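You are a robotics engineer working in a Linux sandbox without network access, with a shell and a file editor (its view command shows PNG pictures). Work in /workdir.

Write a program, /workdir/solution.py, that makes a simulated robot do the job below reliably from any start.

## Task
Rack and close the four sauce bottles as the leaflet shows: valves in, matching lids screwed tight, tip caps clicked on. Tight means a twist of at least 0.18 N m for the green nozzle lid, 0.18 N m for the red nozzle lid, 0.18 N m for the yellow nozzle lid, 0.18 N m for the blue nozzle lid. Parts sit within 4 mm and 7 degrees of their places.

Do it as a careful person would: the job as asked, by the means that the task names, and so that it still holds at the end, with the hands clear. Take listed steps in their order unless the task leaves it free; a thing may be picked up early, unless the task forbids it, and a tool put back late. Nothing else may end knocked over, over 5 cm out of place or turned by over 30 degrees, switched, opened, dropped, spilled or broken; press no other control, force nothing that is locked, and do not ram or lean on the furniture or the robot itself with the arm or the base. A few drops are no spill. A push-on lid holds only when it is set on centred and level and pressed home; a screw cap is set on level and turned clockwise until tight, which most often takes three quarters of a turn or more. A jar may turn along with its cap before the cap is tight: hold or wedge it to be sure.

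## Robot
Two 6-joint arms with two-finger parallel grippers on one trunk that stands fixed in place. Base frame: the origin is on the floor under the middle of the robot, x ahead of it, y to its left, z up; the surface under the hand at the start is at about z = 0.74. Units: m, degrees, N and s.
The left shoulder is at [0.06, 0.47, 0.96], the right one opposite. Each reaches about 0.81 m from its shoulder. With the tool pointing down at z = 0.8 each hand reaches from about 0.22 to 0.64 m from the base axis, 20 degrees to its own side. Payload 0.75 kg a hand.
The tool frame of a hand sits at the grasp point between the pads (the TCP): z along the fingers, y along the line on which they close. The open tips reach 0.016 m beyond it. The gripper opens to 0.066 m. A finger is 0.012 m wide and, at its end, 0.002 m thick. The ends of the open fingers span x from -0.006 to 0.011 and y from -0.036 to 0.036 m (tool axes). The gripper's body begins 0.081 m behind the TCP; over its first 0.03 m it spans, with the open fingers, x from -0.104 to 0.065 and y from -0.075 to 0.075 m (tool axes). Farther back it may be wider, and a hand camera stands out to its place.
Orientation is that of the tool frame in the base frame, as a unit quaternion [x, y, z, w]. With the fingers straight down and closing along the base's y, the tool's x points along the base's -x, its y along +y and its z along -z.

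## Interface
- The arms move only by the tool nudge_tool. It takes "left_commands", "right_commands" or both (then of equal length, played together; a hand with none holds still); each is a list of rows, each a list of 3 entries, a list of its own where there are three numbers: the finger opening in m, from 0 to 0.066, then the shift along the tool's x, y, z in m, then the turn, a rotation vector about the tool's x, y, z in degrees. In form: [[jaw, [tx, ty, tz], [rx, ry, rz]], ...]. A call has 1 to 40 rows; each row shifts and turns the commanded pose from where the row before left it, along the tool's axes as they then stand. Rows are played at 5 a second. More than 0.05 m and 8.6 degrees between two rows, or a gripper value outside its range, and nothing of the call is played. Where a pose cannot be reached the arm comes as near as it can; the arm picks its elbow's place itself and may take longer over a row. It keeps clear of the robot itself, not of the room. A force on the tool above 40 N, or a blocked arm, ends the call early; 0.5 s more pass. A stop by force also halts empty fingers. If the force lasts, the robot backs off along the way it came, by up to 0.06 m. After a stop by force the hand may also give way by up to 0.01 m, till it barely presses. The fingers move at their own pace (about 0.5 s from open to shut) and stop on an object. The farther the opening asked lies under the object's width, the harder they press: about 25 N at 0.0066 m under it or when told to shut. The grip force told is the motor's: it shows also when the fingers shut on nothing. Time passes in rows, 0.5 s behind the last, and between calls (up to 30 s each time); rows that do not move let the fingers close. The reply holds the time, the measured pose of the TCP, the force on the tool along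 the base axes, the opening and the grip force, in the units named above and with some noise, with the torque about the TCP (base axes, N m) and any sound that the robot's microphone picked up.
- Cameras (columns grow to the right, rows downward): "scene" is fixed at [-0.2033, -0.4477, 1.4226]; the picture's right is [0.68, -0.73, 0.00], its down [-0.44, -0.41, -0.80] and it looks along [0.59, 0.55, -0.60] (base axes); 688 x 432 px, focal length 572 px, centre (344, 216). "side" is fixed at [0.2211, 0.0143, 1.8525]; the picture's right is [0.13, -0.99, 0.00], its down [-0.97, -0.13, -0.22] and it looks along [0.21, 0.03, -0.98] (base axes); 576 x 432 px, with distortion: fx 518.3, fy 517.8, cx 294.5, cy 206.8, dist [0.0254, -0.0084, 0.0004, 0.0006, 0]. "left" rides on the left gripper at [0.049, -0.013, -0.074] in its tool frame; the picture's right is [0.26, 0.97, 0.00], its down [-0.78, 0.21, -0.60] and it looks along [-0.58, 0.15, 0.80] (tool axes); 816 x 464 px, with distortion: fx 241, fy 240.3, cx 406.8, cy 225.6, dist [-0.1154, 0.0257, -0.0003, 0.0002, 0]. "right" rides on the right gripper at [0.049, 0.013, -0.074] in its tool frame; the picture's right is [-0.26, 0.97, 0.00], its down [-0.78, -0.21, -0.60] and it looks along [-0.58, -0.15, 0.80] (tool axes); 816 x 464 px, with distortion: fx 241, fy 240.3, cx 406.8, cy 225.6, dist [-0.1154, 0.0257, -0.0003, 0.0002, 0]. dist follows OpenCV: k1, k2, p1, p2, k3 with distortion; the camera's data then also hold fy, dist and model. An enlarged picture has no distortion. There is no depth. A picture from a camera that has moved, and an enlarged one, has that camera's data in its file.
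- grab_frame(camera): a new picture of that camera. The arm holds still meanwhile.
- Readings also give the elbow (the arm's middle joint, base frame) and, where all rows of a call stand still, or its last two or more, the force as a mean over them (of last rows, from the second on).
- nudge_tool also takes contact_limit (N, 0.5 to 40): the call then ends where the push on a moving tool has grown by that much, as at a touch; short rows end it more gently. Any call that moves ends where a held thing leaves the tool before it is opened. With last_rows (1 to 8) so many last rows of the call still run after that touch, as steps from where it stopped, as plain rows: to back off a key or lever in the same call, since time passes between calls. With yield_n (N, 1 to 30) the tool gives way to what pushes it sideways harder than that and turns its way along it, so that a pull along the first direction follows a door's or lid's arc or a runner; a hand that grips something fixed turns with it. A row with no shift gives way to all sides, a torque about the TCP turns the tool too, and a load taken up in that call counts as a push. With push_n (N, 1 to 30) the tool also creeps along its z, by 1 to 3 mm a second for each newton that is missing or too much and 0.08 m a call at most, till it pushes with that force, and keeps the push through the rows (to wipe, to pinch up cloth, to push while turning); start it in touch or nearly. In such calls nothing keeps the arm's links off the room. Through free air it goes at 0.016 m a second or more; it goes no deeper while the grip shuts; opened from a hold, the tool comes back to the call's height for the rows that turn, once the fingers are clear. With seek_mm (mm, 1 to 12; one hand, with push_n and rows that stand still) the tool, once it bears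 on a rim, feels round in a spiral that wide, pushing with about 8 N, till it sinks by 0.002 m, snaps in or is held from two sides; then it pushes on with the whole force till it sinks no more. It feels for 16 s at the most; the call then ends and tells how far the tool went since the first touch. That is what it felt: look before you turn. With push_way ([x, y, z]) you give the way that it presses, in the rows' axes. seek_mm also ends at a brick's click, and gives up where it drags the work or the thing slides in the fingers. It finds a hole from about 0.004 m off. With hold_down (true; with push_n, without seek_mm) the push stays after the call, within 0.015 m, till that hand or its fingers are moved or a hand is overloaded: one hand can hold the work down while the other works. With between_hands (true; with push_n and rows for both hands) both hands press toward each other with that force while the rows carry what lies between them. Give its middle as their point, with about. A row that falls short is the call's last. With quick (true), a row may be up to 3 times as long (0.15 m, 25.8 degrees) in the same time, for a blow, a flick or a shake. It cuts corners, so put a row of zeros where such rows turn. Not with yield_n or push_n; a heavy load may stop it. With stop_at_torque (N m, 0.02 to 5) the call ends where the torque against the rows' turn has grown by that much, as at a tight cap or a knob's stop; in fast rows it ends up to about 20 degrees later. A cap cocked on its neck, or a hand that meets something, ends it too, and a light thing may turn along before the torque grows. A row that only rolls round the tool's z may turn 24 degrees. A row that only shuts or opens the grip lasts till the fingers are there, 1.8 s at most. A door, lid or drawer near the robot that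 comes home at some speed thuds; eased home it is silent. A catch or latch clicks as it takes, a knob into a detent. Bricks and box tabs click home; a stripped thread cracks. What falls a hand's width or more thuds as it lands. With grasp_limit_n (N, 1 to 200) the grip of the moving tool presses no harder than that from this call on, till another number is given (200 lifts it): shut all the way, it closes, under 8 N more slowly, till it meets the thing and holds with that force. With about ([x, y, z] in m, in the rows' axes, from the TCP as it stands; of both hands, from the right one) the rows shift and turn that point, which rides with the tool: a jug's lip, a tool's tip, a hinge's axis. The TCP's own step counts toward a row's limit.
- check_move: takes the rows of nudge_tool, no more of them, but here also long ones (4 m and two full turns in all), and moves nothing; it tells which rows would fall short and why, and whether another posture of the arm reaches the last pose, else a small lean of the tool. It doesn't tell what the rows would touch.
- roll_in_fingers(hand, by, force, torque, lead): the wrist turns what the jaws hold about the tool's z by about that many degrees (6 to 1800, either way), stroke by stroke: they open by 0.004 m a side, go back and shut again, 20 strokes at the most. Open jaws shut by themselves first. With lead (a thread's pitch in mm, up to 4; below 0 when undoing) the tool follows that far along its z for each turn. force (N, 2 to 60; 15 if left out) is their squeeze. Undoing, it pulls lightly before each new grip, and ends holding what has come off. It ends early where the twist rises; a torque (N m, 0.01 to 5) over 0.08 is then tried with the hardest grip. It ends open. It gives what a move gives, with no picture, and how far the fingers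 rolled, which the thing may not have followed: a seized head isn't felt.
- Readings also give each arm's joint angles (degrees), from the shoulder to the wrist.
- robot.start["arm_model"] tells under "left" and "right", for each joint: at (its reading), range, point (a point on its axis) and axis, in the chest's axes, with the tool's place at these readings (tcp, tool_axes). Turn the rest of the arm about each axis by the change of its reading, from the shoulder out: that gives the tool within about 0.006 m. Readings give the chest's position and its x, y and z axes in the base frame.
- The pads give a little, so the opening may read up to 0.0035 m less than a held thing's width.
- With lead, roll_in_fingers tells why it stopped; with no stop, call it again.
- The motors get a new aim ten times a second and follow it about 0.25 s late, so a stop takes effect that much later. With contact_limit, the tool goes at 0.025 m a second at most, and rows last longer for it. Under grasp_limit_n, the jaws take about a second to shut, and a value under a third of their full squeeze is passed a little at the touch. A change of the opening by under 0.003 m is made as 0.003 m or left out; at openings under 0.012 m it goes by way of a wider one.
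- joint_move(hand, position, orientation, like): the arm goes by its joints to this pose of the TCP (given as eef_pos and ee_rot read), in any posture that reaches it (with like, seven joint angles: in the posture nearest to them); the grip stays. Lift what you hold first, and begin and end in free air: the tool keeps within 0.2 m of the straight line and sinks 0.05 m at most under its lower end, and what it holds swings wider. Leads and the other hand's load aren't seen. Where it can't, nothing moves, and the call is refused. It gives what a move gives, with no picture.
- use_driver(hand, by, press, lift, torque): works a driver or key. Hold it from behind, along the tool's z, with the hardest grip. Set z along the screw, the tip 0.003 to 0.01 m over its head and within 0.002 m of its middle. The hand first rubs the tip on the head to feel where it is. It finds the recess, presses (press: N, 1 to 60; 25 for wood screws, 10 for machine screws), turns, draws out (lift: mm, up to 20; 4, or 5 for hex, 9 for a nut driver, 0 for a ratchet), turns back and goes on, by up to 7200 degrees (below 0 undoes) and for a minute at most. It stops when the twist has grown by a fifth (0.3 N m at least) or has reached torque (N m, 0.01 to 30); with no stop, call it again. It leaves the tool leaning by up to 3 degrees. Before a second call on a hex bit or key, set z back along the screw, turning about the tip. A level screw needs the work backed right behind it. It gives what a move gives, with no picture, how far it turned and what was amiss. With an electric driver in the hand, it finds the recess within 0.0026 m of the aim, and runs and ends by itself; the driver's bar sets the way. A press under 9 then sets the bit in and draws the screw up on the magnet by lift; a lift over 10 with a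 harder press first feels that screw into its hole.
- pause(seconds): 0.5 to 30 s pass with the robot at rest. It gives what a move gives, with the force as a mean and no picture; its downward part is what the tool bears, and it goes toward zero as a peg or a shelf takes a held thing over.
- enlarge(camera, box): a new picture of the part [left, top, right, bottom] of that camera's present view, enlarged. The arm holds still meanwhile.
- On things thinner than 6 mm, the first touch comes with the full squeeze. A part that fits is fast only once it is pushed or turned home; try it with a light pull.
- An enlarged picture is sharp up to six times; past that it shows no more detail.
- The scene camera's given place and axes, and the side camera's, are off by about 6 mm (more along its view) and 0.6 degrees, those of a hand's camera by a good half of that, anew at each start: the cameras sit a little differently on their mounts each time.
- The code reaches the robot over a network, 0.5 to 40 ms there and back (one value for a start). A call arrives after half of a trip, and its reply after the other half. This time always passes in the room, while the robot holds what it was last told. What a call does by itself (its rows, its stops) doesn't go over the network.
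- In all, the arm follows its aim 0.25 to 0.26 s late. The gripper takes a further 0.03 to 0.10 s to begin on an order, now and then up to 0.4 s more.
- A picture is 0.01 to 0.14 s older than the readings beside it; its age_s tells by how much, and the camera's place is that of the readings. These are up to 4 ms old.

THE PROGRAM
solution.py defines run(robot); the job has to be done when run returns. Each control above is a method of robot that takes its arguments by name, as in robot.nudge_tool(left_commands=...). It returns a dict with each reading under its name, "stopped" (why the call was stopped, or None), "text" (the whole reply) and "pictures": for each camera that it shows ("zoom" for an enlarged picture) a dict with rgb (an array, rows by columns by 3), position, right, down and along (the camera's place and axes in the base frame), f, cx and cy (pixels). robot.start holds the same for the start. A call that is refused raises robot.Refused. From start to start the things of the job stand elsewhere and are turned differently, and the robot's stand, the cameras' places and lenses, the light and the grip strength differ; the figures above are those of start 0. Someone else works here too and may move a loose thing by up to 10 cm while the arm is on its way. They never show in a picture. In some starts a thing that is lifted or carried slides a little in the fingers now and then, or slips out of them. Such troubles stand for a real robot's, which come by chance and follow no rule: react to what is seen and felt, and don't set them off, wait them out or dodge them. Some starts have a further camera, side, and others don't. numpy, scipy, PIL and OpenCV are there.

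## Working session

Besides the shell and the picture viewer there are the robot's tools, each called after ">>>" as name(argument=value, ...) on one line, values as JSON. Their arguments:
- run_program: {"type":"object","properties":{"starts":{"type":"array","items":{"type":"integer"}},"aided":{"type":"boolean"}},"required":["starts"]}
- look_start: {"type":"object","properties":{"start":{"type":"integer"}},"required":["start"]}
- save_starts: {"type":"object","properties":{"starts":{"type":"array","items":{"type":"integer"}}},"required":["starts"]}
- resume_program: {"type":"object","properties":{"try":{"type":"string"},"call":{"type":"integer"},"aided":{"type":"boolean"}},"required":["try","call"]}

Start 0 reads:
clock: 0.0
left_eef_pos: [0.2828, 0.0546, 1.0402]
left_ee_rot: [0.001, 1.0, 0.007, -0.005]
left_contact_force: [0.5, 0.1, 0.2]
left_moment: [-0.02, -0.01, 0.03]
left_width: 0.066
left_gripper_force: 0.0
left_joint angles: [61.7, 24.0, 0.0, 60.3, 0.2, 96.7, 61.5]
left_elbow: [0.1441, 0.315, 1.2101]
right_eef_pos: [0.4036, -0.3087, 1.0086]
right_ee_rot: [-0.001, 1.0, -0.004, -0.007]
right_contact_force: [-0.4, -0.1, -1.4]
right_moment: [0.01, -0.06, 0.01]
right_width: 0.066
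right_gripper_force: 0.0
right_joint angles: [25.2, 5.1, 0.0, 93.5, 0.0, 82.3, 25.0]
right_elbow: [0.138, -0.433, 1.253]
chest position: [-0.0, -0.0002, 0.9598]
chest axes: [[1.0, 0.0, 0.0], [0.0, 1.0, 0.0], [0.0, 0.0, 1.0]]
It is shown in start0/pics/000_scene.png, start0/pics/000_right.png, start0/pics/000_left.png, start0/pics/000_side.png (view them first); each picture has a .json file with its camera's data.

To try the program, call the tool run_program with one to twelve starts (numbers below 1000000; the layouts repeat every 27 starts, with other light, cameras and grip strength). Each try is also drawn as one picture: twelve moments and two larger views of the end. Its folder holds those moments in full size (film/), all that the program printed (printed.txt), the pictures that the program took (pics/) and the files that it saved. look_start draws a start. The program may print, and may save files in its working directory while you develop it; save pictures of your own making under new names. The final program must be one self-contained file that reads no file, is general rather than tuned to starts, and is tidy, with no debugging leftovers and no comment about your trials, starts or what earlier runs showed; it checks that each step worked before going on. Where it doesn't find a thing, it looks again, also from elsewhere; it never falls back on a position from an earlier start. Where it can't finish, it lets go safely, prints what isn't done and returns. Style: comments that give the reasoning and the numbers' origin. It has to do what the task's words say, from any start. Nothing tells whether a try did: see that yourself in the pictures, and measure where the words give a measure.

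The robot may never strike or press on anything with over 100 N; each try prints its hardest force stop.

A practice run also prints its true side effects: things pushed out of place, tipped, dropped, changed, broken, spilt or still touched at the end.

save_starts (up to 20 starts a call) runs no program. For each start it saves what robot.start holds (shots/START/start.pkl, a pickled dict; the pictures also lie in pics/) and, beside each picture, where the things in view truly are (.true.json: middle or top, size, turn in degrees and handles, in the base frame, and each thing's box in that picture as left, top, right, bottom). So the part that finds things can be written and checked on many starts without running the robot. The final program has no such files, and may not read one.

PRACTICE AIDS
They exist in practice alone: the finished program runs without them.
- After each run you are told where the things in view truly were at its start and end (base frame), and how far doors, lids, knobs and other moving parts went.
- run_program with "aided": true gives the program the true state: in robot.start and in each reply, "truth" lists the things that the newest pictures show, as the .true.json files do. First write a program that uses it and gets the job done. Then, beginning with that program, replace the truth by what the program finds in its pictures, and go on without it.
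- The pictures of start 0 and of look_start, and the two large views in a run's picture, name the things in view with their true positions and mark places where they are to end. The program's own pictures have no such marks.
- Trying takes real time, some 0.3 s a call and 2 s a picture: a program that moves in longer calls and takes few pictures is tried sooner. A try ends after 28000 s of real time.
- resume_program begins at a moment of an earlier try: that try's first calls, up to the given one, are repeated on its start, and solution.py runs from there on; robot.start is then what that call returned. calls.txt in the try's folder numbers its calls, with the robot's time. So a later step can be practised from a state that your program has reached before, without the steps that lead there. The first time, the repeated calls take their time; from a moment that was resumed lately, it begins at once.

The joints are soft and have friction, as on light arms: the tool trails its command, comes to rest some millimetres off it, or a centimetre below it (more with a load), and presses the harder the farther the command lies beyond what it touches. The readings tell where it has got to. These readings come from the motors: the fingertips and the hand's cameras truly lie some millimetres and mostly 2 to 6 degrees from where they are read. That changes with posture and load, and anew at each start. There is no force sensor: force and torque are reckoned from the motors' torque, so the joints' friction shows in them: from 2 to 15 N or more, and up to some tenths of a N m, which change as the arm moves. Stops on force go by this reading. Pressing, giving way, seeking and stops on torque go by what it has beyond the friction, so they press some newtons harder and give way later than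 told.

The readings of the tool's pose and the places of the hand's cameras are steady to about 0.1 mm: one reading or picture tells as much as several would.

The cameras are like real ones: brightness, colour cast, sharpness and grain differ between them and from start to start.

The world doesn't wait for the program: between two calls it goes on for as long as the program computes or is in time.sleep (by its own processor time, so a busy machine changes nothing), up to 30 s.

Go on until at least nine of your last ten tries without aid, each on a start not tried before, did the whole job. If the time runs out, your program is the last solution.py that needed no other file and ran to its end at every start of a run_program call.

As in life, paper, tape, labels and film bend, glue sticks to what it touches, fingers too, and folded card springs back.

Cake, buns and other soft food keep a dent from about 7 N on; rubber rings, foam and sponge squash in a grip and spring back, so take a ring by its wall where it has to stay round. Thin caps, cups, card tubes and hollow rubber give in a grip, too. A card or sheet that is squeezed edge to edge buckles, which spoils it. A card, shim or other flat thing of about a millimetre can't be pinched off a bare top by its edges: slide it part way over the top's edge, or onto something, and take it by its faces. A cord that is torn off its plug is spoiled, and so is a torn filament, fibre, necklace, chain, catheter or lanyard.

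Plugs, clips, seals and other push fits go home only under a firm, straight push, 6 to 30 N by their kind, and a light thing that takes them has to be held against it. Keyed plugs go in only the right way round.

```bash
cd /workdir; ls -laR . | head -50; nproc; free -g; python3 -V; pip list 2>/dev/null
```

```text
.:
total 16
drwxr-xr-x  4 agent agent 4096 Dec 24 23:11 .
drwxr-xr-x 22 root  root  4096 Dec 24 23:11 ..
drwxr-xr-x  2 agent agent 4096 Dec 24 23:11 pics
drwxr-xr-x  3 agent agent 4096 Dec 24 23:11 start0

./pics:
total 8
drwxr-xr-x 2 agent agent 4096 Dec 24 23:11 .
drwxr-xr-x 4 agent agent 4096 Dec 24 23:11 ..

./start0:
total 12
drwxr-xr-x 3 agent agent 4096 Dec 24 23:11 .
drwxr-xr-x 4 agent agent 4096 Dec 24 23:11 ..
drwxr-xr-x 2 agent agent 4096 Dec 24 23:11 pics

./start0/pics:
total 1772
drwxr-xr-x 2 agent agent   4096 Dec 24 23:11 .
drwxr-xr-x 3 agent agent   4096 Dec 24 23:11 ..
-rw-r--r-- 1 agent agent    277 Jan  1  1970 000_left.json
-rw-r--r-- 1 agent agent 497040 Jan  1  1970 000_left.png
-rw-r--r-- 1 agent agent    280 Jan  1  1970 000_right.json
-rw-r--r-- 1 agent agent 475685 Jan  1  1970 000_right.png
-rw-r--r-- 1 agent agent    199 Jan  1  1970 000_scene.json
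-rw-r--r-- 1 agent agent 449000 Jan  1  1970 000_scene.png
-rw-r--r-- 1 agent agent    275 Jan  1  1970 000_side.json
-rw-r--r-- 1 agent agent 359065 Jan  1  1970 000_side.png
2
               total        used        free      shared  buff/cache   available
Mem:               3           0           3           0           0           3
Swap:              0           0           0
Python 3.13.15
```

View /workdir/start0/pics/000_scene.png

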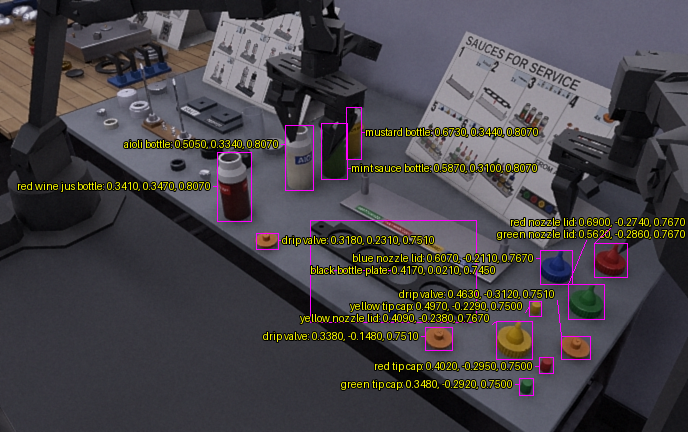

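View /workdir/start0/pics/000_right.png

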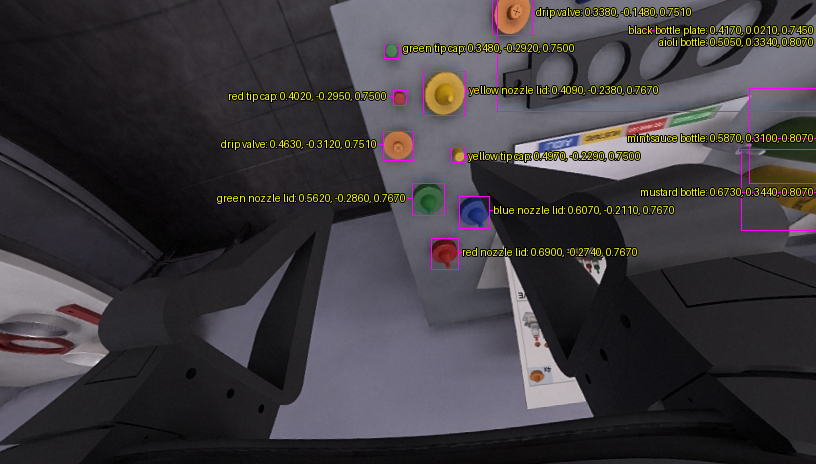

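View /workdir/start0/pics/000_left.png

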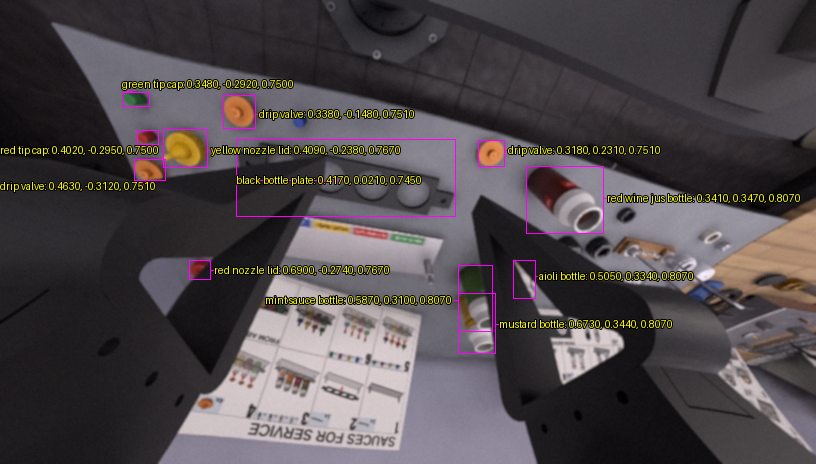

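View /workdir/start0/pics/000_side.png

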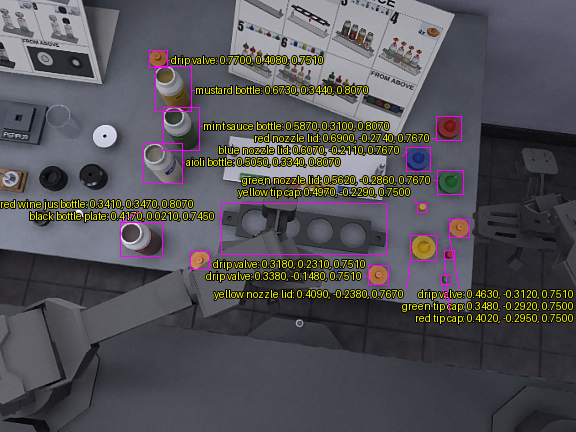

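>>> save_starts(starts=[0,1,2,3,4,5,6,7,8,9,10,11,12,13,14,15,16,17,18,19])

```text
shots/0: start.pkl, pics/000_scene.true.json, pics/000_right.true.json, pics/000_left.true.json, pics/000_side.true.json
shots/1: start.pkl, pics/000_scene.true.json, pics/000_right.true.json, pics/000_left.true.json, pics/000_side.true.json
shots/2: start.pkl, pics/000_scene.true.json, pics/000_right.true.json, pics/000_left.true.json, pics/000_side.true.json
shots/3: start.pkl, pics/000_scene.true.json, pics/000_right.true.json, pics/000_left.true.json, pics/000_side.true.json
shots/4: start.pkl, pics/000_scene.true.json, pics/000_right.true.json, pics/000_left.true.json, pics/000_side.true.json
shots/5: start.pkl, pics/000_scene.true.json, pics/000_right.true.json, pics/000_left.true.json, pics/000_side.true.json
shots/6: start.pkl, pics/000_scene.true.json, pics/000_right.true.json, pics/000_left.true.json, pics/000_side.true.json
shots/7: start.pkl, pics/000_scene.true.json, pics/000_right.true.json, pics/000_left.true.json, pics/000_side.true.json
shots/8: start.pkl, pics/000_scene.true.json, pics/000_right.true.json, pics/000_left.true.json, pics/000_side.true.json
shots/9: start.pkl, pics/000_scene.true.json, pics/000_right.true.json, pics/000_left.true.json, pics/000_side.true.json
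shots/10: start.pkl, pics/000_scene.true.json, pics/000_right.true.json, pics/000_left.true.json, pics/000_side.true.json
shots/11: start.pkl, pics/000_scene.true.json, pics/000_right.true.json, pics/000_left.true.json, pics/000_side.true.json
shots/12: start.pkl, pics/000_scene.true.json, pics/000_right.true.json, pics/000_left.true.json, pics/000_side.true.json
shots/13: start.pkl, pics/000_scene.true.json, pics/000_right.true.json, pics/000_left.true.json, pics/000_side.true.json
shots/14: start.pkl, pics/000_scene.true.json, pics/000_right.true.json, pics/000_left.true.json, pics/000_side.true.json
shots/15: start.pkl, pics/000_scene.true.json, pics/000_right.true.json, pics/000_left.true.json, pics/000_side.true.json
shots/16: start.pkl, pics/000_scene.true.json, pics/000_right.true.json, pics/000_left.true.json, pics/000_side.true.json
shots/17: start.pkl, pics/000_scene.true.json, pics/000_right.true.json, pics/000_left.true.json, pics/000_side.true.json
shots/18: start.pkl, pics/000_scene.true.json, pics/000_right.true.json, pics/000_left.true.json, pics/000_side.true.json
shots/19: start.pkl, pics/000_scene.true.json, pics/000_right.true.json, pics/000_left.true.json, pics/000_side.true.json
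```

```bash
cd /workdir; cat start0/pics/*.json; python3 -c "
import numpy, scipy, cv2, PIL; print(numpy.__version__, scipy.__version__, cv2.__version__, PIL.__version__)"; python3 -c "import torch" ; python3 -c "import sklearn"; python3 -c "import matplotlib"; which gcc g++ cc; df -h /workdir /tmp
```

```text
{"position": [0.2347, 0.0407, 1.1147], "right": [-0.2543, 0.9669, 0.0177], "down": [0.7828, 0.1951, 0.5909], "along": [0.5679, 0.1642, -0.8066], "f": 241.0, "cx": 406.8, "cy": 225.6, "fy": 240.3, "dist": [-0.1154, 0.0257, -0.0003, 0.0002, 0], "model": "radial", "age_s": 0.014}{"position": [0.3555, -0.2951, 1.0829], "right": [0.2535, 0.9673, -0.0091], "down": [0.7847, -0.2002, 0.5866], "along": [0.5656, -0.1558, -0.8098], "f": 241.0, "cx": 406.8, "cy": 225.6, "fy": 240.3, "dist": [-0.1154, 0.0257, -0.0003, 0.0002, 0], "model": "radial", "age_s": 0.032}{"position": [-0.2033, -0.4477, 1.4226], "right": [0.6796, -0.7335, 0.0], "down": [-0.4379, -0.4057, -0.8022], "along": [0.5885, 0.5452, -0.597], "f": 571.6, "cx": 344.0, "cy": 216.0, "age_s": 0.111}{"position": [0.2211, 0.0143, 1.8525], "right": [0.1302, -0.9915, 0.0], "down": [-0.9681, -0.1271, -0.2159], "along": [0.214, 0.0281, -0.9764], "f": 518.3, "cx": 294.5, "cy": 206.8, "fy": 517.8, "dist": [0.0254, -0.0084, 0.0004, 0.0006, 0], "model": "radial", "age_s": 0.053}2.3.5 1.16.1 4.12.0 12.3.0
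Filesystem      Size  Used Avail Use% Mounted on
/dev/vda        252G  1.5G   80G   2% /
/dev/vda        252G  1.5G   80G   2% /Traceback (most recent call last):
  File "<string>", line 1, in <module>
    import torch
ModuleNotFoundError: No module named 'torch'
Traceback (most recent call last):
  File "<string>", line 1, in <module>
    import sklearn
ModuleNotFoundError: No module named 'sklearn'
Traceback (most recent call last):
  File "<string>", line 1, in <module>
    import matplotlib
ModuleNotFoundError: No module named 'matplotlib'
which: no gcc in (/usr/local/sbin:/usr/local/bin:/usr/sbin:/usr/bin:/sbin:/bin)
which: no g++ in (/usr/local/sbin:/usr/local/bin:/usr/sbin:/usr/bin:/sbin:/bin)
which: no cc in (/usr/local/sbin:/usr/local/bin:/usr/sbin:/usr/bin:/sbin:/bin)
```

>>> save_starts(starts=[20,21,22,23,24,25,26])

```text
shots/20: start.pkl, pics/000_scene.true.json, pics/000_right.true.json, pics/000_left.true.json, pics/000_side.true.json
shots/21: start.pkl, pics/000_scene.true.json, pics/000_right.true.json, pics/000_left.true.json, pics/000_side.true.json
shots/22: start.pkl, pics/000_scene.true.json, pics/000_right.true.json, pics/000_left.true.json, pics/000_side.true.json
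shots/23: start.pkl, pics/000_scene.true.json, pics/000_right.true.json, pics/000_left.true.json, pics/000_side.true.json
shots/24: start.pkl, pics/000_scene.true.json, pics/000_right.true.json, pics/000_left.true.json, pics/000_side.true.json
shots/25: start.pkl, pics/000_scene.true.json, pics/000_right.true.json, pics/000_left.true.json, pics/000_side.true.json
shots/26: start.pkl, pics/000_scene.true.json, pics/000_right.true.json, pics/000_left.true.json, pics/000_side.true.json
```

```bash
cd /workdir; ls shots/0 shots/0/pics; cat shots/0/pics/000_side.true.json; echo; python3 -c "
import pickle
s=pickle.load(open('shots/0/start.pkl','rb'))
for k,v in s.items():
    if k!='pictures': print(k,':',v)
for k,v in s['pictures'].items(): print(k,{a:(b if a!='rgb' else b.shape) for a,b in v.items()})
"
```

```text
shots/0:
pics
start.pkl

shots/0/pics:
000_left.json
000_left.png
000_left.true.json
000_right.json
000_right.png
000_right.true.json
000_scene.json
000_scene.png
000_scene.true.json
000_side.json
000_side.png
000_side.true.json
{"time_s": 0.0, "things": [{"name": "black bottle plate", "centre": [0.417, 0.021, 0.745], "size": [0.356, 0.072, 0.01], "yaw": -90.0, "tilt": 0, "foot_top_z": [0.74, 0.75], "box": [221, 203, 386, 254]}, {"name": "mint sauce bottle", "centre": [0.587, 0.31, 0.807], "size": [0.055, 0.055, 0.134], "yaw": -117.0, "tilt": 0, "foot_top_z": [0.74, 0.874], "box": [163, 107, 199, 150]}, {"name": "drip valve", "centre": [0.318, 0.231, 0.751], "size": [0.041, 0.041, 0.022], "yaw": -141.0, "tilt": 0, "foot_top_z": [0.74, 0.762], "box": [190, 251, 209, 269]}, {"name": "red wine jus bottle", "centre": [0.341, 0.347, 0.807], "size": [0.055, 0.055, 0.134], "yaw": 67.0, "tilt": 0, "foot_top_z": [0.74, 0.874], "box": [120, 222, 162, 256]}, {"name": "drip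 valve", "centre": [0.77, 0.408, 0.751], "size": [0.041, 0.041, 0.022], "yaw": 109.0, "tilt": 0, "foot_top_z": [0.74, 0.762], "box": [149, 50, 167, 67]}, {"name": "mustard bottle", "centre": [0.673, 0.344, 0.807], "size": [0.055, 0.055, 0.134], "yaw": 174.0, "tilt": 0, "foot_top_z": [0.74, 0.874], "box": [155, 66, 191, 111]}, {"name": "drip valve", "centre": [0.338, -0.148, 0.751], "size": [0.041, 0.041, 0.022], "yaw": -113.0, "tilt": 0, "foot_top_z": [0.74, 0.762], "box": [368, 265, 388, 284]}, {"name": "aioli bottle", "centre": [0.505, 0.334, 0.807], "size": [0.055, 0.055, 0.134], "yaw": 2.0, "tilt": 0, "foot_top_z": [0.74, 0.874], "box": [143, 143, 182, 183]}, {"name": "drip valve", "centre": [0.463, -0.312, 0.751], "size": [0.041, 0.041, 0.022], "yaw": 29.0, "tilt": 0, "foot_top_z": [0.74, 0.762], "box": [449, 219, 469, 237]}, {"name": "green nozzle lid", "centre": [0.562, -0.286, 0.767], "size": [0.051, 0.051, 0.053], "yaw": -78.0, "tilt": 0, "foot_top_z": [0.74, 0.793], "box": [437, 170, 463, 194]}, {"name": "green tip cap", "centre": [0.348, -0.292, 0.75], "size": [0.016, 0.016, 0.019], "yaw": 124.0, "tilt": 0, "foot_top_z": [0.74, 0.759], "box": [441, 275, 451, 284]}, {"name": "red nozzle lid", "centre": [0.69, -0.274, 0.767], "size": [0.051, 0.051, 0.053], "yaw": 0.0, "tilt": 0, "foot_top_z": [0.74, 0.793], "box": [436, 116, 461, 140]}, {"name": "red tip cap", "centre": [0.402, -0.295, 0.75], "size": [0.016, 0.016, 0.019], "yaw": -111.0, "tilt": 0, "foot_top_z": [0.74, 0.759], "box": [444, 250, 454, 259]}, {"name": "yellow nozzle lid", "centre": [0.409, -0.238, 0.767], "size": [0.051, 0.051, 0.053], "yaw": -99.0, "tilt": 0, "foot_top_z": [0.74, 0.793], "box": [410, 235, 436, 260]}, {"name": "yellow tip cap", "centre": [0.497, -0.229, 0.75], "size": [0.016, 0.016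, 0.019], "yaw": -113.0, "tilt": 0, "foot_top_z": [0.74, 0.759], "box": [417, 203, 426, 212]}, {"name": "blue nozzle lid", "centre": [0.607, -0.211, 0.767], "size": [0.051, 0.051, 0.053], "yaw": -100.0, "tilt": 0, "foot_top_z": [0.74, 0.793], "box": [406, 147, 430, 171]}]}
stopped : None
text : clock: 0.0
left_eef_pos: [0.2828, 0.0546, 1.0402]
left_ee_rot: [0.001, 1.0, 0.007, -0.005]
left_contact_force: [0.5, 0.1, 0.2]
left_moment: [-0.02, -0.01, 0.03]
left_width: 0.066
left_gripper_force: 0.0
left_joint angles: [61.7, 24.0, 0.0, 60.3, 0.2, 96.7, 61.5]
left_elbow: [0.1441, 0.315, 1.2101]
right_eef_pos: [0.4036, -0.3087, 1.0086]
right_ee_rot: [-0.001, 1.0, -0.004, -0.007]
right_contact_force: [-0.4, -0.1, -1.4]
right_moment: [0.01, -0.06, 0.01]
right_width: 0.066
right_gripper_force: 0.0
right_joint angles: [25.2, 5.1, 0.0, 93.5, 0.0, 82.3, 25.0]
right_elbow: [0.138, -0.433, 1.253]
chest position: [-0.0, -0.0002, 0.9598]
chest axes: [[1.0, 0.0, 0.0], [0.0, 1.0, 0.0], [0.0, 0.0, 1.0]]
clock : 0.0
left_eef_pos : [0.2828, 0.0546, 1.0402]
left_ee_rot : [0.001, 1.0, 0.007, -0.005]
left_contact_force : [0.5, 0.1, 0.2]
left_moment : [-0.02, -0.01, 0.03]
left_width : 0.066
left_gripper_force : 0.0
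left_joint angles : [61.7, 24.0, 0.0, 60.3, 0.2, 96.7, 61.5]
left_elbow : [0.1441, 0.315, 1.2101]
right_eef_pos : [0.4036, -0.3087, 1.0086]
right_ee_rot : [-0.001, 1.0, -0.004, -0.007]
right_contact_force : [-0.4, -0.1, -1.4]
right_moment : [0.01, -0.06, 0.01]
right_width : 0.066
right_gripper_force : 0.0
right_joint angles : [25.2, 5.1, 0.0, 93.5, 0.0, 82.3, 25.0]
right_elbow : [0.138, -0.433, 1.253]
chest position : [-0.0, -0.0002, 0.9598]
chest axes : [[1.0, 0.0, 0.0], [0.0, 1.0, 0.0], [0.0, 0.0, 1.0]]
arm_model : {'left': {'at': [61.71, 23.97, 0.0, 60.3, 0.2, 96.74, 61.54], 'range': [[-175.0, 175.0], [-104.0, 70.0], [0.0, 0.0], [2.0, 178.0], [-175.0, 175.0], [-105.0, 126.0], [-175.0, 175.0]], 'point': [[0.06, 0.47, -0.048], [0.06, 0.47, 0.0], [0.06, 0.47, 0.0], [0.1436, 0.3148, 0.2499], [0.2379, 0.1396, 0.2699], [0.285, 0.052, 0.2799], [0.2838, 0.0534, 0.1752]], 'axis': [[0.0, 0.0, -1.0], [0.8805, 0.474, 0.0], [0.0, 0.0, 0.0], [0.8805, 0.474, 0.0], [-0.4716, 0.8761, -0.1], [0.8807, 0.4737, -0.0035], [0.0114, -0.0137, 0.9998]], 'slides': [False, False, False, False, False, False, False], 'tcp': [0.2828, 0.0547, 0.0802], 'tool_axes': [[-0.9999, 0.0024, 0.0107], [0.0025, 0.9999, 0.0137], [-0.0106, 0.0137, -0.9999]]}, 'right': {'at': [25.18, 5.12, 0.0, 93.53, -0.03, 82.27, 25.04], 'range': [[-175.0, 175.0], [-104.0, 70.0], [0.0, 0.0], [2.0, 178.0], [-175.0, 175.0], [-105.0, 126.0], [-175.0, 175.0]], 'point': [[0.06, -0.47, -0.0481], [0.06, -0.47, 0.0], [0.06, -0.47, 0.0], [0.1379, -0.4334, 0.2935], [0.3169, -0.3492, 0.2634], [0.4063, -0.3072, 0.2483], [0.4048, -0.3079, 0.1436]], 'axis': [[0.0, 0.0, 1.0], [-0.4255, 0.905, 0.0], [0.0, 0.0, 0.0], [-0.4255, 0.905, 0.0], [0.8947, 0.4206, -0.1505], [-0.4256, 0.9049, -0.0005], [-0.0144, -0.0073, -0.9999]], 'slides': [False, False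, False, False, False, False, False], 'tcp': [0.4035, -0.3086, 0.0486], 'tool_axes': [[-0.9999, -0.0017, 0.0136], [-0.0018, 1.0, -0.0073], [-0.0136, -0.0073, -0.9999]]}}
scene {'position': array([-0.2033, -0.4477,  1.4226]), 'right': array([ 0.6796, -0.7335,  0.    ]), 'down': array([-0.4379, -0.4057, -0.8022]), 'along': array([ 0.5885,  0.5452, -0.597 ]), 'f': 571.6, 'cx': 344.0, 'cy': 216.0, 'age_s': 0.111, 'rgb': (432, 688, 3)}
right {'position': array([ 0.3555, -0.2951,  1.0829]), 'right': array([ 0.2535,  0.9673, -0.0091]), 'down': array([ 0.7847, -0.2002,  0.5866]), 'along': array([ 0.5656, -0.1558, -0.8098]), 'f': 241.0, 'cx': 406.8, 'cy': 225.6, 'fy': 240.3, 'dist': array([-0.1154,  0.0257, -0.0003,  0.0002,  0.    ]), 'model': 'radial', 'age_s': 0.032, 'rgb': (464, 816, 3)}
left {'position': array([0.2347, 0.0407, 1.1147]), 'right': array([-0.2543,  0.9669,  0.0177]), 'down': array([0.7828, 0.1951, 0.5909]), 'along': array([ 0.5679,  0.1642, -0.8066]), 'f': 241.0, 'cx': 406.8, 'cy': 225.6, 'fy': 240.3, 'dist': array([-0.1154,  0.0257, -0.0003,  0.0002,  0.    ]), 'model': 'radial', 'age_s': 0.014, 'rgb': (464, 816, 3)}
side {'position': array([0.2211, 0.0143, 1.8525]), 'right': array([ 0.1302, -0.9915,  0.    ]), 'down': array([-0.9681, -0.1271, -0.2159]), 'along': array([ 0.214 ,  0.0281, -0.9764]), 'f': 518.3, 'cx': 294.5, 'cy': 206.8, 'fy': 517.8, 'dist': array([ 0.0254, -0.0084,  0.0004,  0.0006,  0.    ]), 'model': 'radial', 'age_s': 0.053, 'rgb': (432, 576, 3)}
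```

```bash
cd /workdir; mkdir -p v; cat > mont.py <<'E'
import sys,cv2,numpy as np
def mont(ims,cols,out,scale=1.0):
    h=max(i.shape[0] for i in ims); w=max(i.shape[1] for i in ims)
    rows=(len(ims)+cols-1)//cols
    M=np.zeros((rows*h,cols*w,3),np.uint8)
    for k,i in enumerate(ims):
        M[k//cols*h:k//cols*h+i.shape[0],k%cols*w:k%cols*w+i.shape[1]]=i
    if scale!=1: M=cv2.resize(M,None,fx=scale,fy=scale,interpolation=cv2.INTER_AREA if scale<1 else cv2.INTER_CUBIC)
    cv2.imwrite(out,M)
if __name__=='__main__':
    out=sys.argv[1];cols=int(sys.argv[2]);sc=float(sys.argv[3])
    ims=[]
    for f in sys.argv[4:]:
        i=cv2.imread(f); cv2.putText(i,f[-34:],(4,14),0,0.5,(0,255,255),1); ims.append(i)
    mont(ims,cols,out,sc)
E
python3 mont.py v/a.png 3 0.9 shots/{0,1,2,3,4,5,6,7,8}/pics/000_scene.png
python3 mont.py v/b.png 3 1 shots/{0,1,2,3,4,5,6,7,8}/pics/000_side.png
python3 - <<'E'
import json,glob,pickle,numpy as np
for s in range(27):
    T={}
    for f in glob.glob(f'shots/{s}/pics/*.true.json'):
        for t in json.load(open(f))['things']:
            T[(t['name'],tuple(t['centre']))]=t
    st=pickle.load(open(f'shots/{s}/start.pkl','rb'))
    print(s,len(T),list(st['pictures']),st['pictures']['scene']['position'],st['left_eef_pos'],st['right_eef_pos'])
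    print('   ',' '.join(f"{k[0].split()[0][:3]}{k[0].split()[-1][:3]}({k[1][0]:.2f},{k[1][1]:.2f})" for k in sorted(T)))
    print('   ',[ (t['centre'],t['size'],t['yaw']) for k,t in T.items() if 'plate' in k[0]], set((k[0].split()[-1],tuple(t['size']),t['tilt']) for k,t in T.items() if 'plate' not in k[0]))
E
```

```text
0 16 ['scene', 'right', 'left', 'side'] [-0.2033 -0.4477  1.4226] [0.2828, 0.0546, 1.0402] [0.4036, -0.3087, 1.0086]
    aiobot(0.51,0.33) blapla(0.42,0.02) blulid(0.61,-0.21) drival(0.32,0.23) drival(0.34,-0.15) drival(0.46,-0.31) drival(0.77,0.41) grelid(0.56,-0.29) grecap(0.35,-0.29) minbot(0.59,0.31) musbot(0.67,0.34) redlid(0.69,-0.27) redcap(0.40,-0.29) redbot(0.34,0.35) yellid(0.41,-0.24) yelcap(0.50,-0.23)
    [([0.417, 0.021, 0.745], [0.356, 0.072, 0.01], -90.0)] {('valve', (0.041, 0.041, 0.022), 0), ('cap', (0.016, 0.016, 0.019), 0), ('lid', (0.051, 0.051, 0.053), 0), ('bottle', (0.055, 0.055, 0.134), 0)}
1 16 ['scene', 'right', 'left', 'side'] [-0.1867 -0.4676  1.5321] [0.3413, 0.0869, 1.0126] [0.3781, -0.3353, 1.0517]
    aiobot(0.24,0.43) blapla(0.34,0.05) blulid(0.51,-0.22) drival(0.25,-0.33) drival(0.37,0.28) drival(0.38,0.36) drival(0.49,-0.30) grelid(0.69,-0.26) grecap(0.22,-0.16) minbot(0.49,0.36) musbot(0.62,0.33) redlid(0.42,-0.20) redcap(0.27,-0.09) redbot(0.24,0.10) yellid(0.38,-0.28) yelcap(0.28,-0.21)
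    [([0.338, 0.052, 0.745], [0.356, 0.072, 0.01], -90.0)] {('valve', (0.041, 0.041, 0.022), 0), ('cap', (0.016, 0.016, 0.019), 0), ('lid', (0.051, 0.051, 0.053), 0), ('bottle', (0.055, 0.055, 0.134), 0)}
2 16 ['scene', 'right', 'left', 'side'] [ 0.0949 -0.5415  1.5808] [0.3409, 0.0896, 0.9981] [0.3741, -0.1833, 0.9838]
    aiobot(0.43,0.37) blapla(0.38,0.04) blulid(0.52,-0.20) drival(0.32,-0.19) drival(0.34,-0.26) drival(0.55,0.28) drival(0.68,0.29) grelid(0.44,-0.20) grecap(0.40,-0.33) minbot(0.53,0.38) musbot(0.29,0.24) redlid(0.58,-0.28) redcap(0.62,-0.16) redbot(0.31,0.37) yellid(0.49,-0.28) yelcap(0.42,0.29)
    [([0.378, 0.035, 0.745], [0.356, 0.072, 0.01], -89.0)] {('valve', (0.041, 0.041, 0.022), 0), ('cap', (0.016, 0.016, 0.019), 0), ('lid', (0.051, 0.051, 0.053), 0), ('bottle', (0.055, 0.055, 0.134), 0)}
3 16 ['scene', 'right', 'left', 'side'] [-0.2233 -0.4739  1.427 ] [0.2875, -0.0127, 0.9916] [0.3261, -0.328, 1.0102]
    aiobot(0.24,0.13) blapla(0.34,-0.06) blulid(0.52,-0.32) drival(0.23,0.28) drival(0.24,-0.32) drival(0.37,-0.39) drival(0.49,0.18) grelid(0.41,-0.32) grecap(0.25,-0.09) minbot(0.64,0.30) musbot(0.36,0.16) redlid(0.48,-0.41) redcap(0.33,-0.27) redbot(0.39,0.27) yellid(0.25,-0.39) yelcap(0.31,-0.35)
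    [([0.341, -0.063, 0.745], [0.356, 0.072, 0.01], -89.0)] {('valve', (0.041, 0.041, 0.022), 0), ('cap', (0.016, 0.016, 0.019), 0), ('lid', (0.051, 0.051, 0.053), 0), ('bottle', (0.055, 0.055, 0.134), 0)}
4 16 ['scene', 'right', 'left', 'side'] [0.2268 0.8392 1.4318] [0.346, 0.0651, 1.0032] [0.26, -0.1262, 1.077]
    aiobot(0.50,0.36) blapla(0.44,0.04) blulid(0.57,-0.20) drival(0.34,0.08) drival(0.35,-0.18) drival(0.36,-0.05) drival(0.58,0.38) grelid(0.49,-0.23) grecap(0.45,-0.29) minbot(0.41,0.38) musbot(0.42,0.28) redlid(0.58,-0.28) redcap(0.30,-0.10) redbot(0.34,0.19) yellid(0.70,-0.27) yelcap(0.40,-0.30)
    [([0.438, 0.035, 0.745], [0.356, 0.072, 0.01], -90.0)] {('valve', (0.041, 0.041, 0.022), 0), ('cap', (0.016, 0.016, 0.019), 0), ('lid', (0.051, 0.051, 0.053), 0), ('bottle', (0.055, 0.055, 0.134), 0)}
5 16 ['scene', 'right', 'left', 'side'] [0.0624 0.0851 1.8112] [0.3264, 0.1341, 1.0205] [0.3749, -0.1828, 0.9924]
    aiobot(0.24,0.26) blapla(0.34,0.09) blulid(0.55,-0.12) drival(0.22,-0.21) drival(0.26,0.44) drival(0.33,0.41) drival(0.64,-0.22) grelid(0.39,-0.22) grecap(0.24,-0.16) minbot(0.56,0.41) musbot(0.50,0.31) redlid(0.43,-0.14) redcap(0.30,-0.16) redbot(0.40,0.32) yellid(0.30,-0.23) yelcap(0.25,0.07)
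    [([0.338, 0.085, 0.745], [0.356, 0.072, 0.01], -90.0)] {('valve', (0.041, 0.041, 0.022), 0), ('cap', (0.016, 0.016, 0.019), 0), ('lid', (0.051, 0.051, 0.053), 0), ('bottle', (0.055, 0.055, 0.134), 0)}
6 16 ['scene', 'right', 'left', 'side'] [ 0.049  -0.76    1.8749] [0.3491, 0.0481, 1.0072] [0.3397, -0.2436, 1.0742]
    aiobot(0.22,0.36) blapla(0.32,0.03) blulid(0.51,-0.23) drival(0.23,0.10) drival(0.24,-0.30) drival(0.31,0.38) drival(0.41,-0.27) grelid(0.43,-0.20) grecap(0.56,-0.11) minbot(0.58,0.35) musbot(0.46,0.30) redlid(0.67,-0.23) redcap(0.30,-0.22) redbot(0.24,0.27) yellid(0.34,-0.28) yelcap(0.25,-0.02)
    [([0.323, 0.029, 0.745], [0.356, 0.072, 0.01], -87.0)] {('valve', (0.041, 0.041, 0.022), 0), ('cap', (0.016, 0.016, 0.019), 0), ('lid', (0.051, 0.051, 0.053), 0), ('bottle', (0.055, 0.055, 0.134), 0)}
7 16 ['scene', 'right', 'left', 'side'] [0.0859 0.7098 1.3921] [0.2795, 0.0725, 1.0592] [0.3489, -0.2298, 1.0643]
    aiobot(0.44,0.40) blapla(0.38,0.04) blulid(0.58,-0.27) drival(0.30,0.34) drival(0.33,0.26) drival(0.34,-0.18) drival(0.35,-0.28) grelid(0.65,-0.18) grecap(0.28,-0.09) minbot(0.52,0.39) musbot(0.52,0.28) redlid(0.27,-0.24) redcap(0.58,-0.10) redbot(0.43,0.28) yellid(0.47,-0.29) yelcap(0.27,0.09)
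    [([0.376, 0.039, 0.745], [0.356, 0.072, 0.01], -91.0)] {('valve', (0.041, 0.041, 0.022), 0), ('cap', (0.016, 0.016, 0.019), 0), ('lid', (0.051, 0.051, 0.053), 0), ('bottle', (0.055, 0.055, 0.134), 0)}
8 16 ['scene', 'right', 'left', 'side'] [ 0.1032 -0.5285  1.6536] [0.2707, 0.1016, 1.076] [0.3568, -0.2153, 1.0141]
    aiobot(0.26,0.30) blapla(0.34,-0.01) blulid(0.55,-0.13) drival(0.24,0.10) drival(0.36,0.32) drival(0.58,-0.28) drival(0.72,-0.27) grelid(0.25,-0.16) grecap(0.21,-0.07) minbot(0.48,0.28) musbot(0.57,0.28) redlid(0.50,-0.26) redcap(0.28,0.21) redbot(0.35,0.23) yellid(0.40,-0.27) yelcap(0.55,0.08)
    [([0.338, -0.015, 0.745], [0.356, 0.072, 0.01], -90.0)] {('valve', (0.041, 0.041, 0.022), 0), ('cap', (0.016, 0.016, 0.019), 0), ('lid', (0.051, 0.051, 0.053), 0), ('bottle', (0.055, 0.055, 0.134), 0)}
9 16 ['scene', 'right', 'left', 'side'] [ 0.0982 -0.8392  1.2655] [0.3454, 0.0684, 0.995] [0.4661, -0.3459, 1.0198]
    aiobot(0.41,0.32) blapla(0.34,-0.01) blulid(0.54,-0.30) drival(0.24,0.13) drival(0.27,-0.34) drival(0.28,-0.24) drival(0.41,0.23) grelid(0.38,-0.28) grecap(0.41,-0.35) minbot(0.30,0.35) musbot(0.64,0.27) redlid(0.63,-0.33) redcap(0.55,-0.11) redbot(0.26,0.22) yellid(0.24,-0.17) yelcap(0.46,-0.25)
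    [([0.338, -0.015, 0.745], [0.356, 0.072, 0.01], -90.0)] {('valve', (0.041, 0.041, 0.022), 0), ('cap', (0.016, 0.016, 0.019), 0), ('lid', (0.051, 0.051, 0.053), 0), ('bottle', (0.055, 0.055, 0.134), 0)}
10 16 ['scene', 'right', 'left', 'side'] [0.3969 0.9308 1.6667] [0.2842, 0.0485, 1.0552] [0.4327, -0.3396, 1.0319]
    aiobot(0.34,0.25) blapla(0.42,-0.12) blulid(0.67,-0.30) drival(0.34,-0.11) drival(0.43,0.26) drival(0.58,-0.34) drival(0.59,0.22) grelid(0.36,-0.34) grecap(0.35,-0.48) minbot(0.52,0.16) musbot(0.60,0.11) redlid(0.70,-0.39) redcap(0.34,0.07) redbot(0.41,0.12) yellid(0.49,-0.38) yelcap(0.41,-0.46)
    [([0.424, -0.116, 0.745], [0.356, 0.072, 0.01], -89.0)] {('valve', (0.041, 0.041, 0.022), 0), ('cap', (0.016, 0.016, 0.019), 0), ('lid', (0.051, 0.051, 0.053), 0), ('bottle', (0.055, 0.055, 0.134), 0)}
11 16 ['scene', 'right', 'left', 'side'] [0.1419 0.81   1.3803] [0.3384, 0.0968, 0.9888] [0.2605, -0.1252, 1.0791]
    aiobot(0.45,0.38) blapla(0.45,-0.03) blulid(0.52,-0.29) drival(0.34,0.12) drival(0.34,-0.20) drival(0.59,0.36) drival(0.65,-0.12) grelid(0.42,-0.29) grecap(0.32,0.03) minbot(0.68,0.40) musbot(0.48,0.29) redlid(0.59,-0.26) redcap(0.65,0.10) redbot(0.38,0.29) yellid(0.68,-0.29) yelcap(0.34,0.18)
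    [([0.448, -0.027, 0.745], [0.356, 0.072, 0.01], -90.0)] {('valve', (0.041, 0.041, 0.022), 0), ('cap', (0.016, 0.016, 0.019), 0), ('lid', (0.051, 0.051, 0.053), 0), ('bottle', (0.055, 0.055, 0.134), 0)}
12 16 ['scene', 'right', 'left', 'side'] [ 0.2095 -0.1895  1.8028] [0.4381, 0.2631, 1.0054] [0.3385, -0.0968, 1.0112]
    aiobot(0.45,0.46) blapla(0.45,0.04) blulid(0.61,-0.17) drival(0.33,-0.30) drival(0.36,-0.20) drival(0.41,0.32) drival(0.48,0.35) grelid(0.56,-0.25) grecap(0.36,-0.05) minbot(0.64,0.52) musbot(0.34,0.21) redlid(0.47,-0.24) redcap(0.32,0.40) redbot(0.56,0.35) yellid(0.72,-0.21) yelcap(0.37,0.09)
    [([0.447, 0.043, 0.745], [0.356, 0.072, 0.01], -91.0)] {('valve', (0.041, 0.041, 0.022), 0), ('cap', (0.016, 0.016, 0.019), 0), ('lid', (0.051, 0.051, 0.053), 0), ('bottle', (0.055, 0.055, 0.134), 0)}
13 16 ['scene', 'right', 'left', 'side'] [0.7585 0.7453 1.4366] [0.2673, 0.109, 1.0674] [0.3714, -0.1883, 0.981]
    aiobot(0.61,0.29) blapla(0.32,0.03) blulid(0.32,-0.20) drival(0.29,-0.28) drival(0.47,0.41) drival(0.54,0.42) drival(0.57,-0.11) grelid(0.65,-0.26) grecap(0.24,0.11) minbot(0.27,0.39) musbot(0.48,0.31) redlid(0.50,-0.29) redcap(0.25,0.04) redbot(0.37,0.33) yellid(0.46,-0.20) yelcap(0.59,0.06)
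    [([0.324, 0.027, 0.745], [0.356, 0.072, 0.01], -87.0)] {('valve', (0.041, 0.041, 0.022), 0), ('cap', (0.016, 0.016, 0.019), 0), ('lid', (0.051, 0.051, 0.053), 0), ('bottle', (0.055, 0.055, 0.134), 0)}
14 16 ['scene', 'right', 'left', 'side'] [0.0875 0.4223 1.665 ] [0.3364, 0.1061, 1.0486] [0.3724, -0.1879, 0.9993]
    aiobot(0.33,0.31) blapla(0.44,-0.03) blulid(0.35,-0.15) drival(0.34,-0.27) drival(0.37,0.38) drival(0.52,0.35) drival(0.53,-0.28) grelid(0.44,-0.30) grecap(0.36,-0.35) minbot(0.34,0.18) musbot(0.58,0.27) redlid(0.60,-0.31) redcap(0.46,0.21) redbot(0.45,0.27) yellid(0.72,-0.33) yelcap(0.35,0.02)
    [([0.439, -0.031, 0.745], [0.356, 0.072, 0.01], -88.0)] {('valve', (0.041, 0.041, 0.022), 0), ('cap', (0.016, 0.016, 0.019), 0), ('lid', (0.051, 0.051, 0.053), 0), ('bottle', (0.055, 0.055, 0.134), 0)}
15 16 ['scene', 'right', 'left', 'side'] [0.3057 0.582  1.4873] [0.2879, -0.0058, 0.9966] [0.3721, -0.442, 1.0261]
    aiobot(0.40,0.22) blapla(0.39,-0.12) blulid(0.56,-0.36) drival(0.31,-0.27) drival(0.34,0.13) drival(0.58,-0.46) drival(0.64,0.20) grelid(0.46,-0.38) grecap(0.51,-0.33) minbot(0.52,0.22) musbot(0.57,0.14) redlid(0.69,-0.37) redcap(0.30,-0.15) redbot(0.44,0.11) yellid(0.36,-0.43) yelcap(0.28,0.01)
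    [([0.388, -0.115, 0.745], [0.356, 0.072, 0.01], -90.0)] {('valve', (0.041, 0.041, 0.022), 0), ('cap', (0.016, 0.016, 0.019), 0), ('lid', (0.051, 0.051, 0.053), 0), ('bottle', (0.055, 0.055, 0.134), 0)}
16 16 ['scene', 'right', 'left', 'side'] [-0.0397 -0.7113  1.842 ] [0.284, 0.0473, 1.0591] [0.4463, -0.3531, 1.0121]
    aiobot(0.56,0.33) blapla(0.49,-0.02) blulid(0.61,-0.25) drival(0.43,-0.36) drival(0.48,0.27) drival(0.67,0.34) drival(0.71,-0.29) grelid(0.52,-0.31) grecap(0.54,-0.24) minbot(0.40,0.36) musbot(0.69,0.21) redlid(0.60,-0.32) redcap(0.42,-0.09) redbot(0.40,0.09) yellid(0.39,-0.27) yelcap(0.71,-0.35)
    [([0.492, -0.018, 0.745], [0.356, 0.072, 0.01], -92.0)] {('valve', (0.041, 0.041, 0.022), 0), ('cap', (0.016, 0.016, 0.019), 0), ('lid', (0.051, 0.051, 0.053), 0), ('bottle', (0.055, 0.055, 0.134), 0)}
17 16 ['scene', 'right', 'left', 'side'] [0.7549 0.6286 1.5409] [0.3347, 0.1097, 0.9808] [0.3248, -0.1372, 1.0068]
    aiobot(0.43,0.23) blapla(0.43,-0.04) blulid(0.66,-0.26) drival(0.31,-0.04) drival(0.44,0.33) drival(0.47,-0.33) drival(0.52,0.33) grelid(0.33,-0.24) grecap(0.64,-0.15) minbot(0.34,0.28) musbot(0.63,0.27) redlid(0.71,-0.37) redcap(0.33,0.11) redbot(0.74,0.27) yellid(0.58,-0.36) yelcap(0.34,-0.13)
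    [([0.428, -0.044, 0.745], [0.356, 0.072, 0.01], -93.0)] {('valve', (0.041, 0.041, 0.022), 0), ('cap', (0.016, 0.016, 0.019), 0), ('lid', (0.051, 0.051, 0.053), 0), ('bottle', (0.055, 0.055, 0.134), 0)}
18 16 ['scene', 'right', 'left', 'side'] [0.1923 0.8259 1.3886] [0.359, 0.2124, 1.0578] [0.3297, -0.1243, 0.986]
    aiobot(0.60,0.41) blapla(0.39,0.01) blulid(0.31,-0.23) drival(0.29,0.02) drival(0.31,0.29) drival(0.33,-0.32) drival(0.38,0.39) grelid(0.65,-0.26) grecap(0.28,0.11) minbot(0.47,0.35) musbot(0.43,0.27) redlid(0.54,-0.25) redcap(0.32,0.22) redbot(0.61,0.32) yellid(0.40,-0.24) yelcap(0.50,-0.18)
    [([0.388, 0.014, 0.745], [0.356, 0.072, 0.01], -86.0)] {('valve', (0.041, 0.041, 0.022), 0), ('cap', (0.016, 0.016, 0.019), 0), ('lid', (0.051, 0.051, 0.053), 0), ('bottle', (0.055, 0.055, 0.134), 0)}
19 16 ['scene', 'right', 'left', 'side'] [-0.0534 -0.8862  1.7737] [0.2875, 0.0106, 0.9505] [0.3617, -0.3474, 0.9931]
    aiobot(0.31,0.25) blapla(0.39,-0.07) blulid(0.70,-0.31) drival(0.32,0.16) drival(0.40,-0.29) drival(0.60,0.12) drival(0.61,-0.22) grelid(0.30,-0.35) grecap(0.31,-0.16) minbot(0.51,0.17) musbot(0.68,0.31) redlid(0.58,-0.41) redcap(0.29,-0.02) redbot(0.42,0.23) yellid(0.41,-0.38) yelcap(0.32,-0.29)
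    [([0.388, -0.065, 0.745], [0.356, 0.072, 0.01], -90.0)] {('valve', (0.041, 0.041, 0.022), 0), ('cap', (0.016, 0.016, 0.019), 0), ('lid', (0.051, 0.051, 0.053), 0), ('bottle', (0.055, 0.055, 0.134), 0)}
20 16 ['scene', 'right', 'left', 'side'] [0.2545 0.7545 1.3748] [0.2768, 0.0801, 1.06] [0.4028, -0.213, 0.9755]
    aiobot(0.43,0.37) blapla(0.47,-0.07) blulid(0.53,-0.32) drival(0.38,-0.34) drival(0.41,0.29) drival(0.46,-0.34) drival(0.60,0.32) grelid(0.63,-0.25) grecap(0.68,-0.14) minbot(0.69,0.28) musbot(0.59,0.23) redlid(0.64,-0.35) redcap(0.48,0.14) redbot(0.48,0.21) yellid(0.78,-0.29) yelcap(0.42,0.17)
    [([0.472, -0.071, 0.745], [0.356, 0.072, 0.01], -88.0)] {('valve', (0.041, 0.041, 0.022), 0), ('cap', (0.016, 0.016, 0.019), 0), ('lid', (0.051, 0.051, 0.053), 0), ('bottle', (0.055, 0.055, 0.134), 0)}
21 16 ['scene', 'right', 'left', 'side'] [ 0.7497 -0.4075  1.6056] [0.3266, 0.1326, 0.9883] [0.3403, -0.0912, 1.0074]
    aiobot(0.41,0.46) blapla(0.34,0.10) blulid(0.46,-0.17) drival(0.30,0.37) drival(0.32,0.47) drival(0.33,-0.23) drival(0.38,-0.15) grelid(0.23,-0.23) grecap(0.30,-0.10) minbot(0.52,0.44) musbot(0.24,0.29) redlid(0.64,-0.18) redcap(0.56,0.14) redbot(0.42,0.35) yellid(0.54,-0.24) yelcap(0.27,-0.03)
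    [([0.335, 0.105, 0.745], [0.356, 0.072, 0.01], -92.0)] {('valve', (0.041, 0.041, 0.022), 0), ('cap', (0.016, 0.016, 0.019), 0), ('lid', (0.051, 0.051, 0.053), 0), ('bottle', (0.055, 0.055, 0.134), 0)}
22 16 ['scene', 'right', 'left', 'side'] [ 0.2585 -0.5216  1.6368] [0.318, 0.1535, 1.0573] [0.3812, -0.1682, 0.9829]
    aiobot(0.26,0.38) blapla(0.34,0.09) blulid(0.65,-0.20) drival(0.21,0.30) drival(0.25,-0.18) drival(0.27,-0.28) drival(0.27,0.47) grelid(0.45,-0.17) grecap(0.20,-0.22) minbot(0.66,0.41) musbot(0.36,0.44) redlid(0.47,-0.25) redcap(0.21,0.13) redbot(0.42,0.33) yellid(0.34,-0.19) yelcap(0.27,-0.08)
    [([0.342, 0.087, 0.745], [0.356, 0.072, 0.01], -88.0)] {('valve', (0.041, 0.041, 0.022), 0), ('cap', (0.016, 0.016, 0.019), 0), ('lid', (0.051, 0.051, 0.053), 0), ('bottle', (0.055, 0.055, 0.134), 0)}
23 16 ['scene', 'right', 'left', 'side'] [0.2001 0.8167 1.3848] [0.3304, 0.1251, 1.0243] [0.3543, -0.2206, 1.0556]
    aiobot(0.44,0.38) blapla(0.39,-0.00) blulid(0.58,-0.30) drival(0.30,0.24) drival(0.30,0.09) drival(0.46,-0.34) drival(0.61,0.42) grelid(0.33,-0.30) grecap(0.32,-0.15) minbot(0.67,0.33) musbot(0.32,0.42) redlid(0.43,-0.24) redcap(0.45,-0.17) redbot(0.42,0.28) yellid(0.58,-0.21) yelcap(0.59,-0.12)
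    [([0.388, -0.001, 0.745], [0.356, 0.072, 0.01], -91.0)] {('valve', (0.041, 0.041, 0.022), 0), ('cap', (0.016, 0.016, 0.019), 0), ('lid', (0.051, 0.051, 0.053), 0), ('bottle', (0.055, 0.055, 0.134), 0)}
24 16 ['scene', 'right', 'left', 'side'] [0.4683 0.7411 1.5696] [0.3402, 0.0917, 1.0225] [0.3795, -0.1713, 0.9719]
    aiobot(0.72,0.31) blapla(0.39,0.04) blulid(0.54,-0.22) drival(0.24,0.15) drival(0.27,-0.24) drival(0.30,0.30) drival(0.73,-0.26) grelid(0.45,-0.23) grecap(0.31,0.09) minbot(0.55,0.36) musbot(0.45,0.33) redlid(0.45,-0.31) redcap(0.27,0.23) redbot(0.25,0.05) yellid(0.35,-0.25) yelcap(0.29,-0.08)
    [([0.387, 0.036, 0.745], [0.356, 0.072, 0.01], -92.0)] {('valve', (0.041, 0.041, 0.022), 0), ('cap', (0.016, 0.016, 0.019), 0), ('lid', (0.051, 0.051, 0.053), 0), ('bottle', (0.055, 0.055, 0.134), 0)}
25 16 ['scene', 'right', 'left', 'side'] [ 0.0575 -0.8246  1.7441] [0.344, 0.0784, 1.0124] [0.3771, -0.2525, 1.0394]
    aiobot(0.34,0.08) blapla(0.44,-0.01) blulid(0.74,-0.28) drival(0.36,-0.22) drival(0.41,0.37) drival(0.42,-0.33) drival(0.43,0.27) grelid(0.47,-0.25) grecap(0.37,-0.09) minbot(0.63,0.33) musbot(0.61,0.21) redlid(0.62,-0.34) redcap(0.53,-0.23) redbot(0.51,0.28) yellid(0.33,-0.34) yelcap(0.55,-0.31)
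    [([0.438, -0.015, 0.745], [0.356, 0.072, 0.01], -90.0)] {('valve', (0.041, 0.041, 0.022), 0), ('cap', (0.016, 0.016, 0.019), 0), ('lid', (0.051, 0.051, 0.053), 0), ('bottle', (0.055, 0.055, 0.134), 0)}
26 16 ['scene', 'right', 'left', 'side'] [ 0.0754 -0.4131  1.6418] [0.3468, 0.0609, 1.0096] [0.473, -0.3263, 0.9949]
    aiobot(0.44,0.34) blapla(0.39,0.10) blulid(0.67,-0.27) drival(0.29,0.37) drival(0.29,0.30) drival(0.30,-0.30) drival(0.39,-0.15) grelid(0.43,-0.23) grecap(0.27,-0.18) minbot(0.73,0.34) musbot(0.63,0.34) redlid(0.53,-0.23) redcap(0.58,-0.31) redbot(0.29,0.06) yellid(0.39,-0.30) yelcap(0.55,-0.17)
    [([0.39, 0.099, 0.745], [0.356, 0.072, 0.01], -88.0)] {('valve', (0.041, 0.041, 0.022), 0), ('cap', (0.016, 0.016, 0.019), 0), ('lid', (0.051, 0.051, 0.053), 0), ('bottle', (0.055, 0.055, 0.134), 0)}
```

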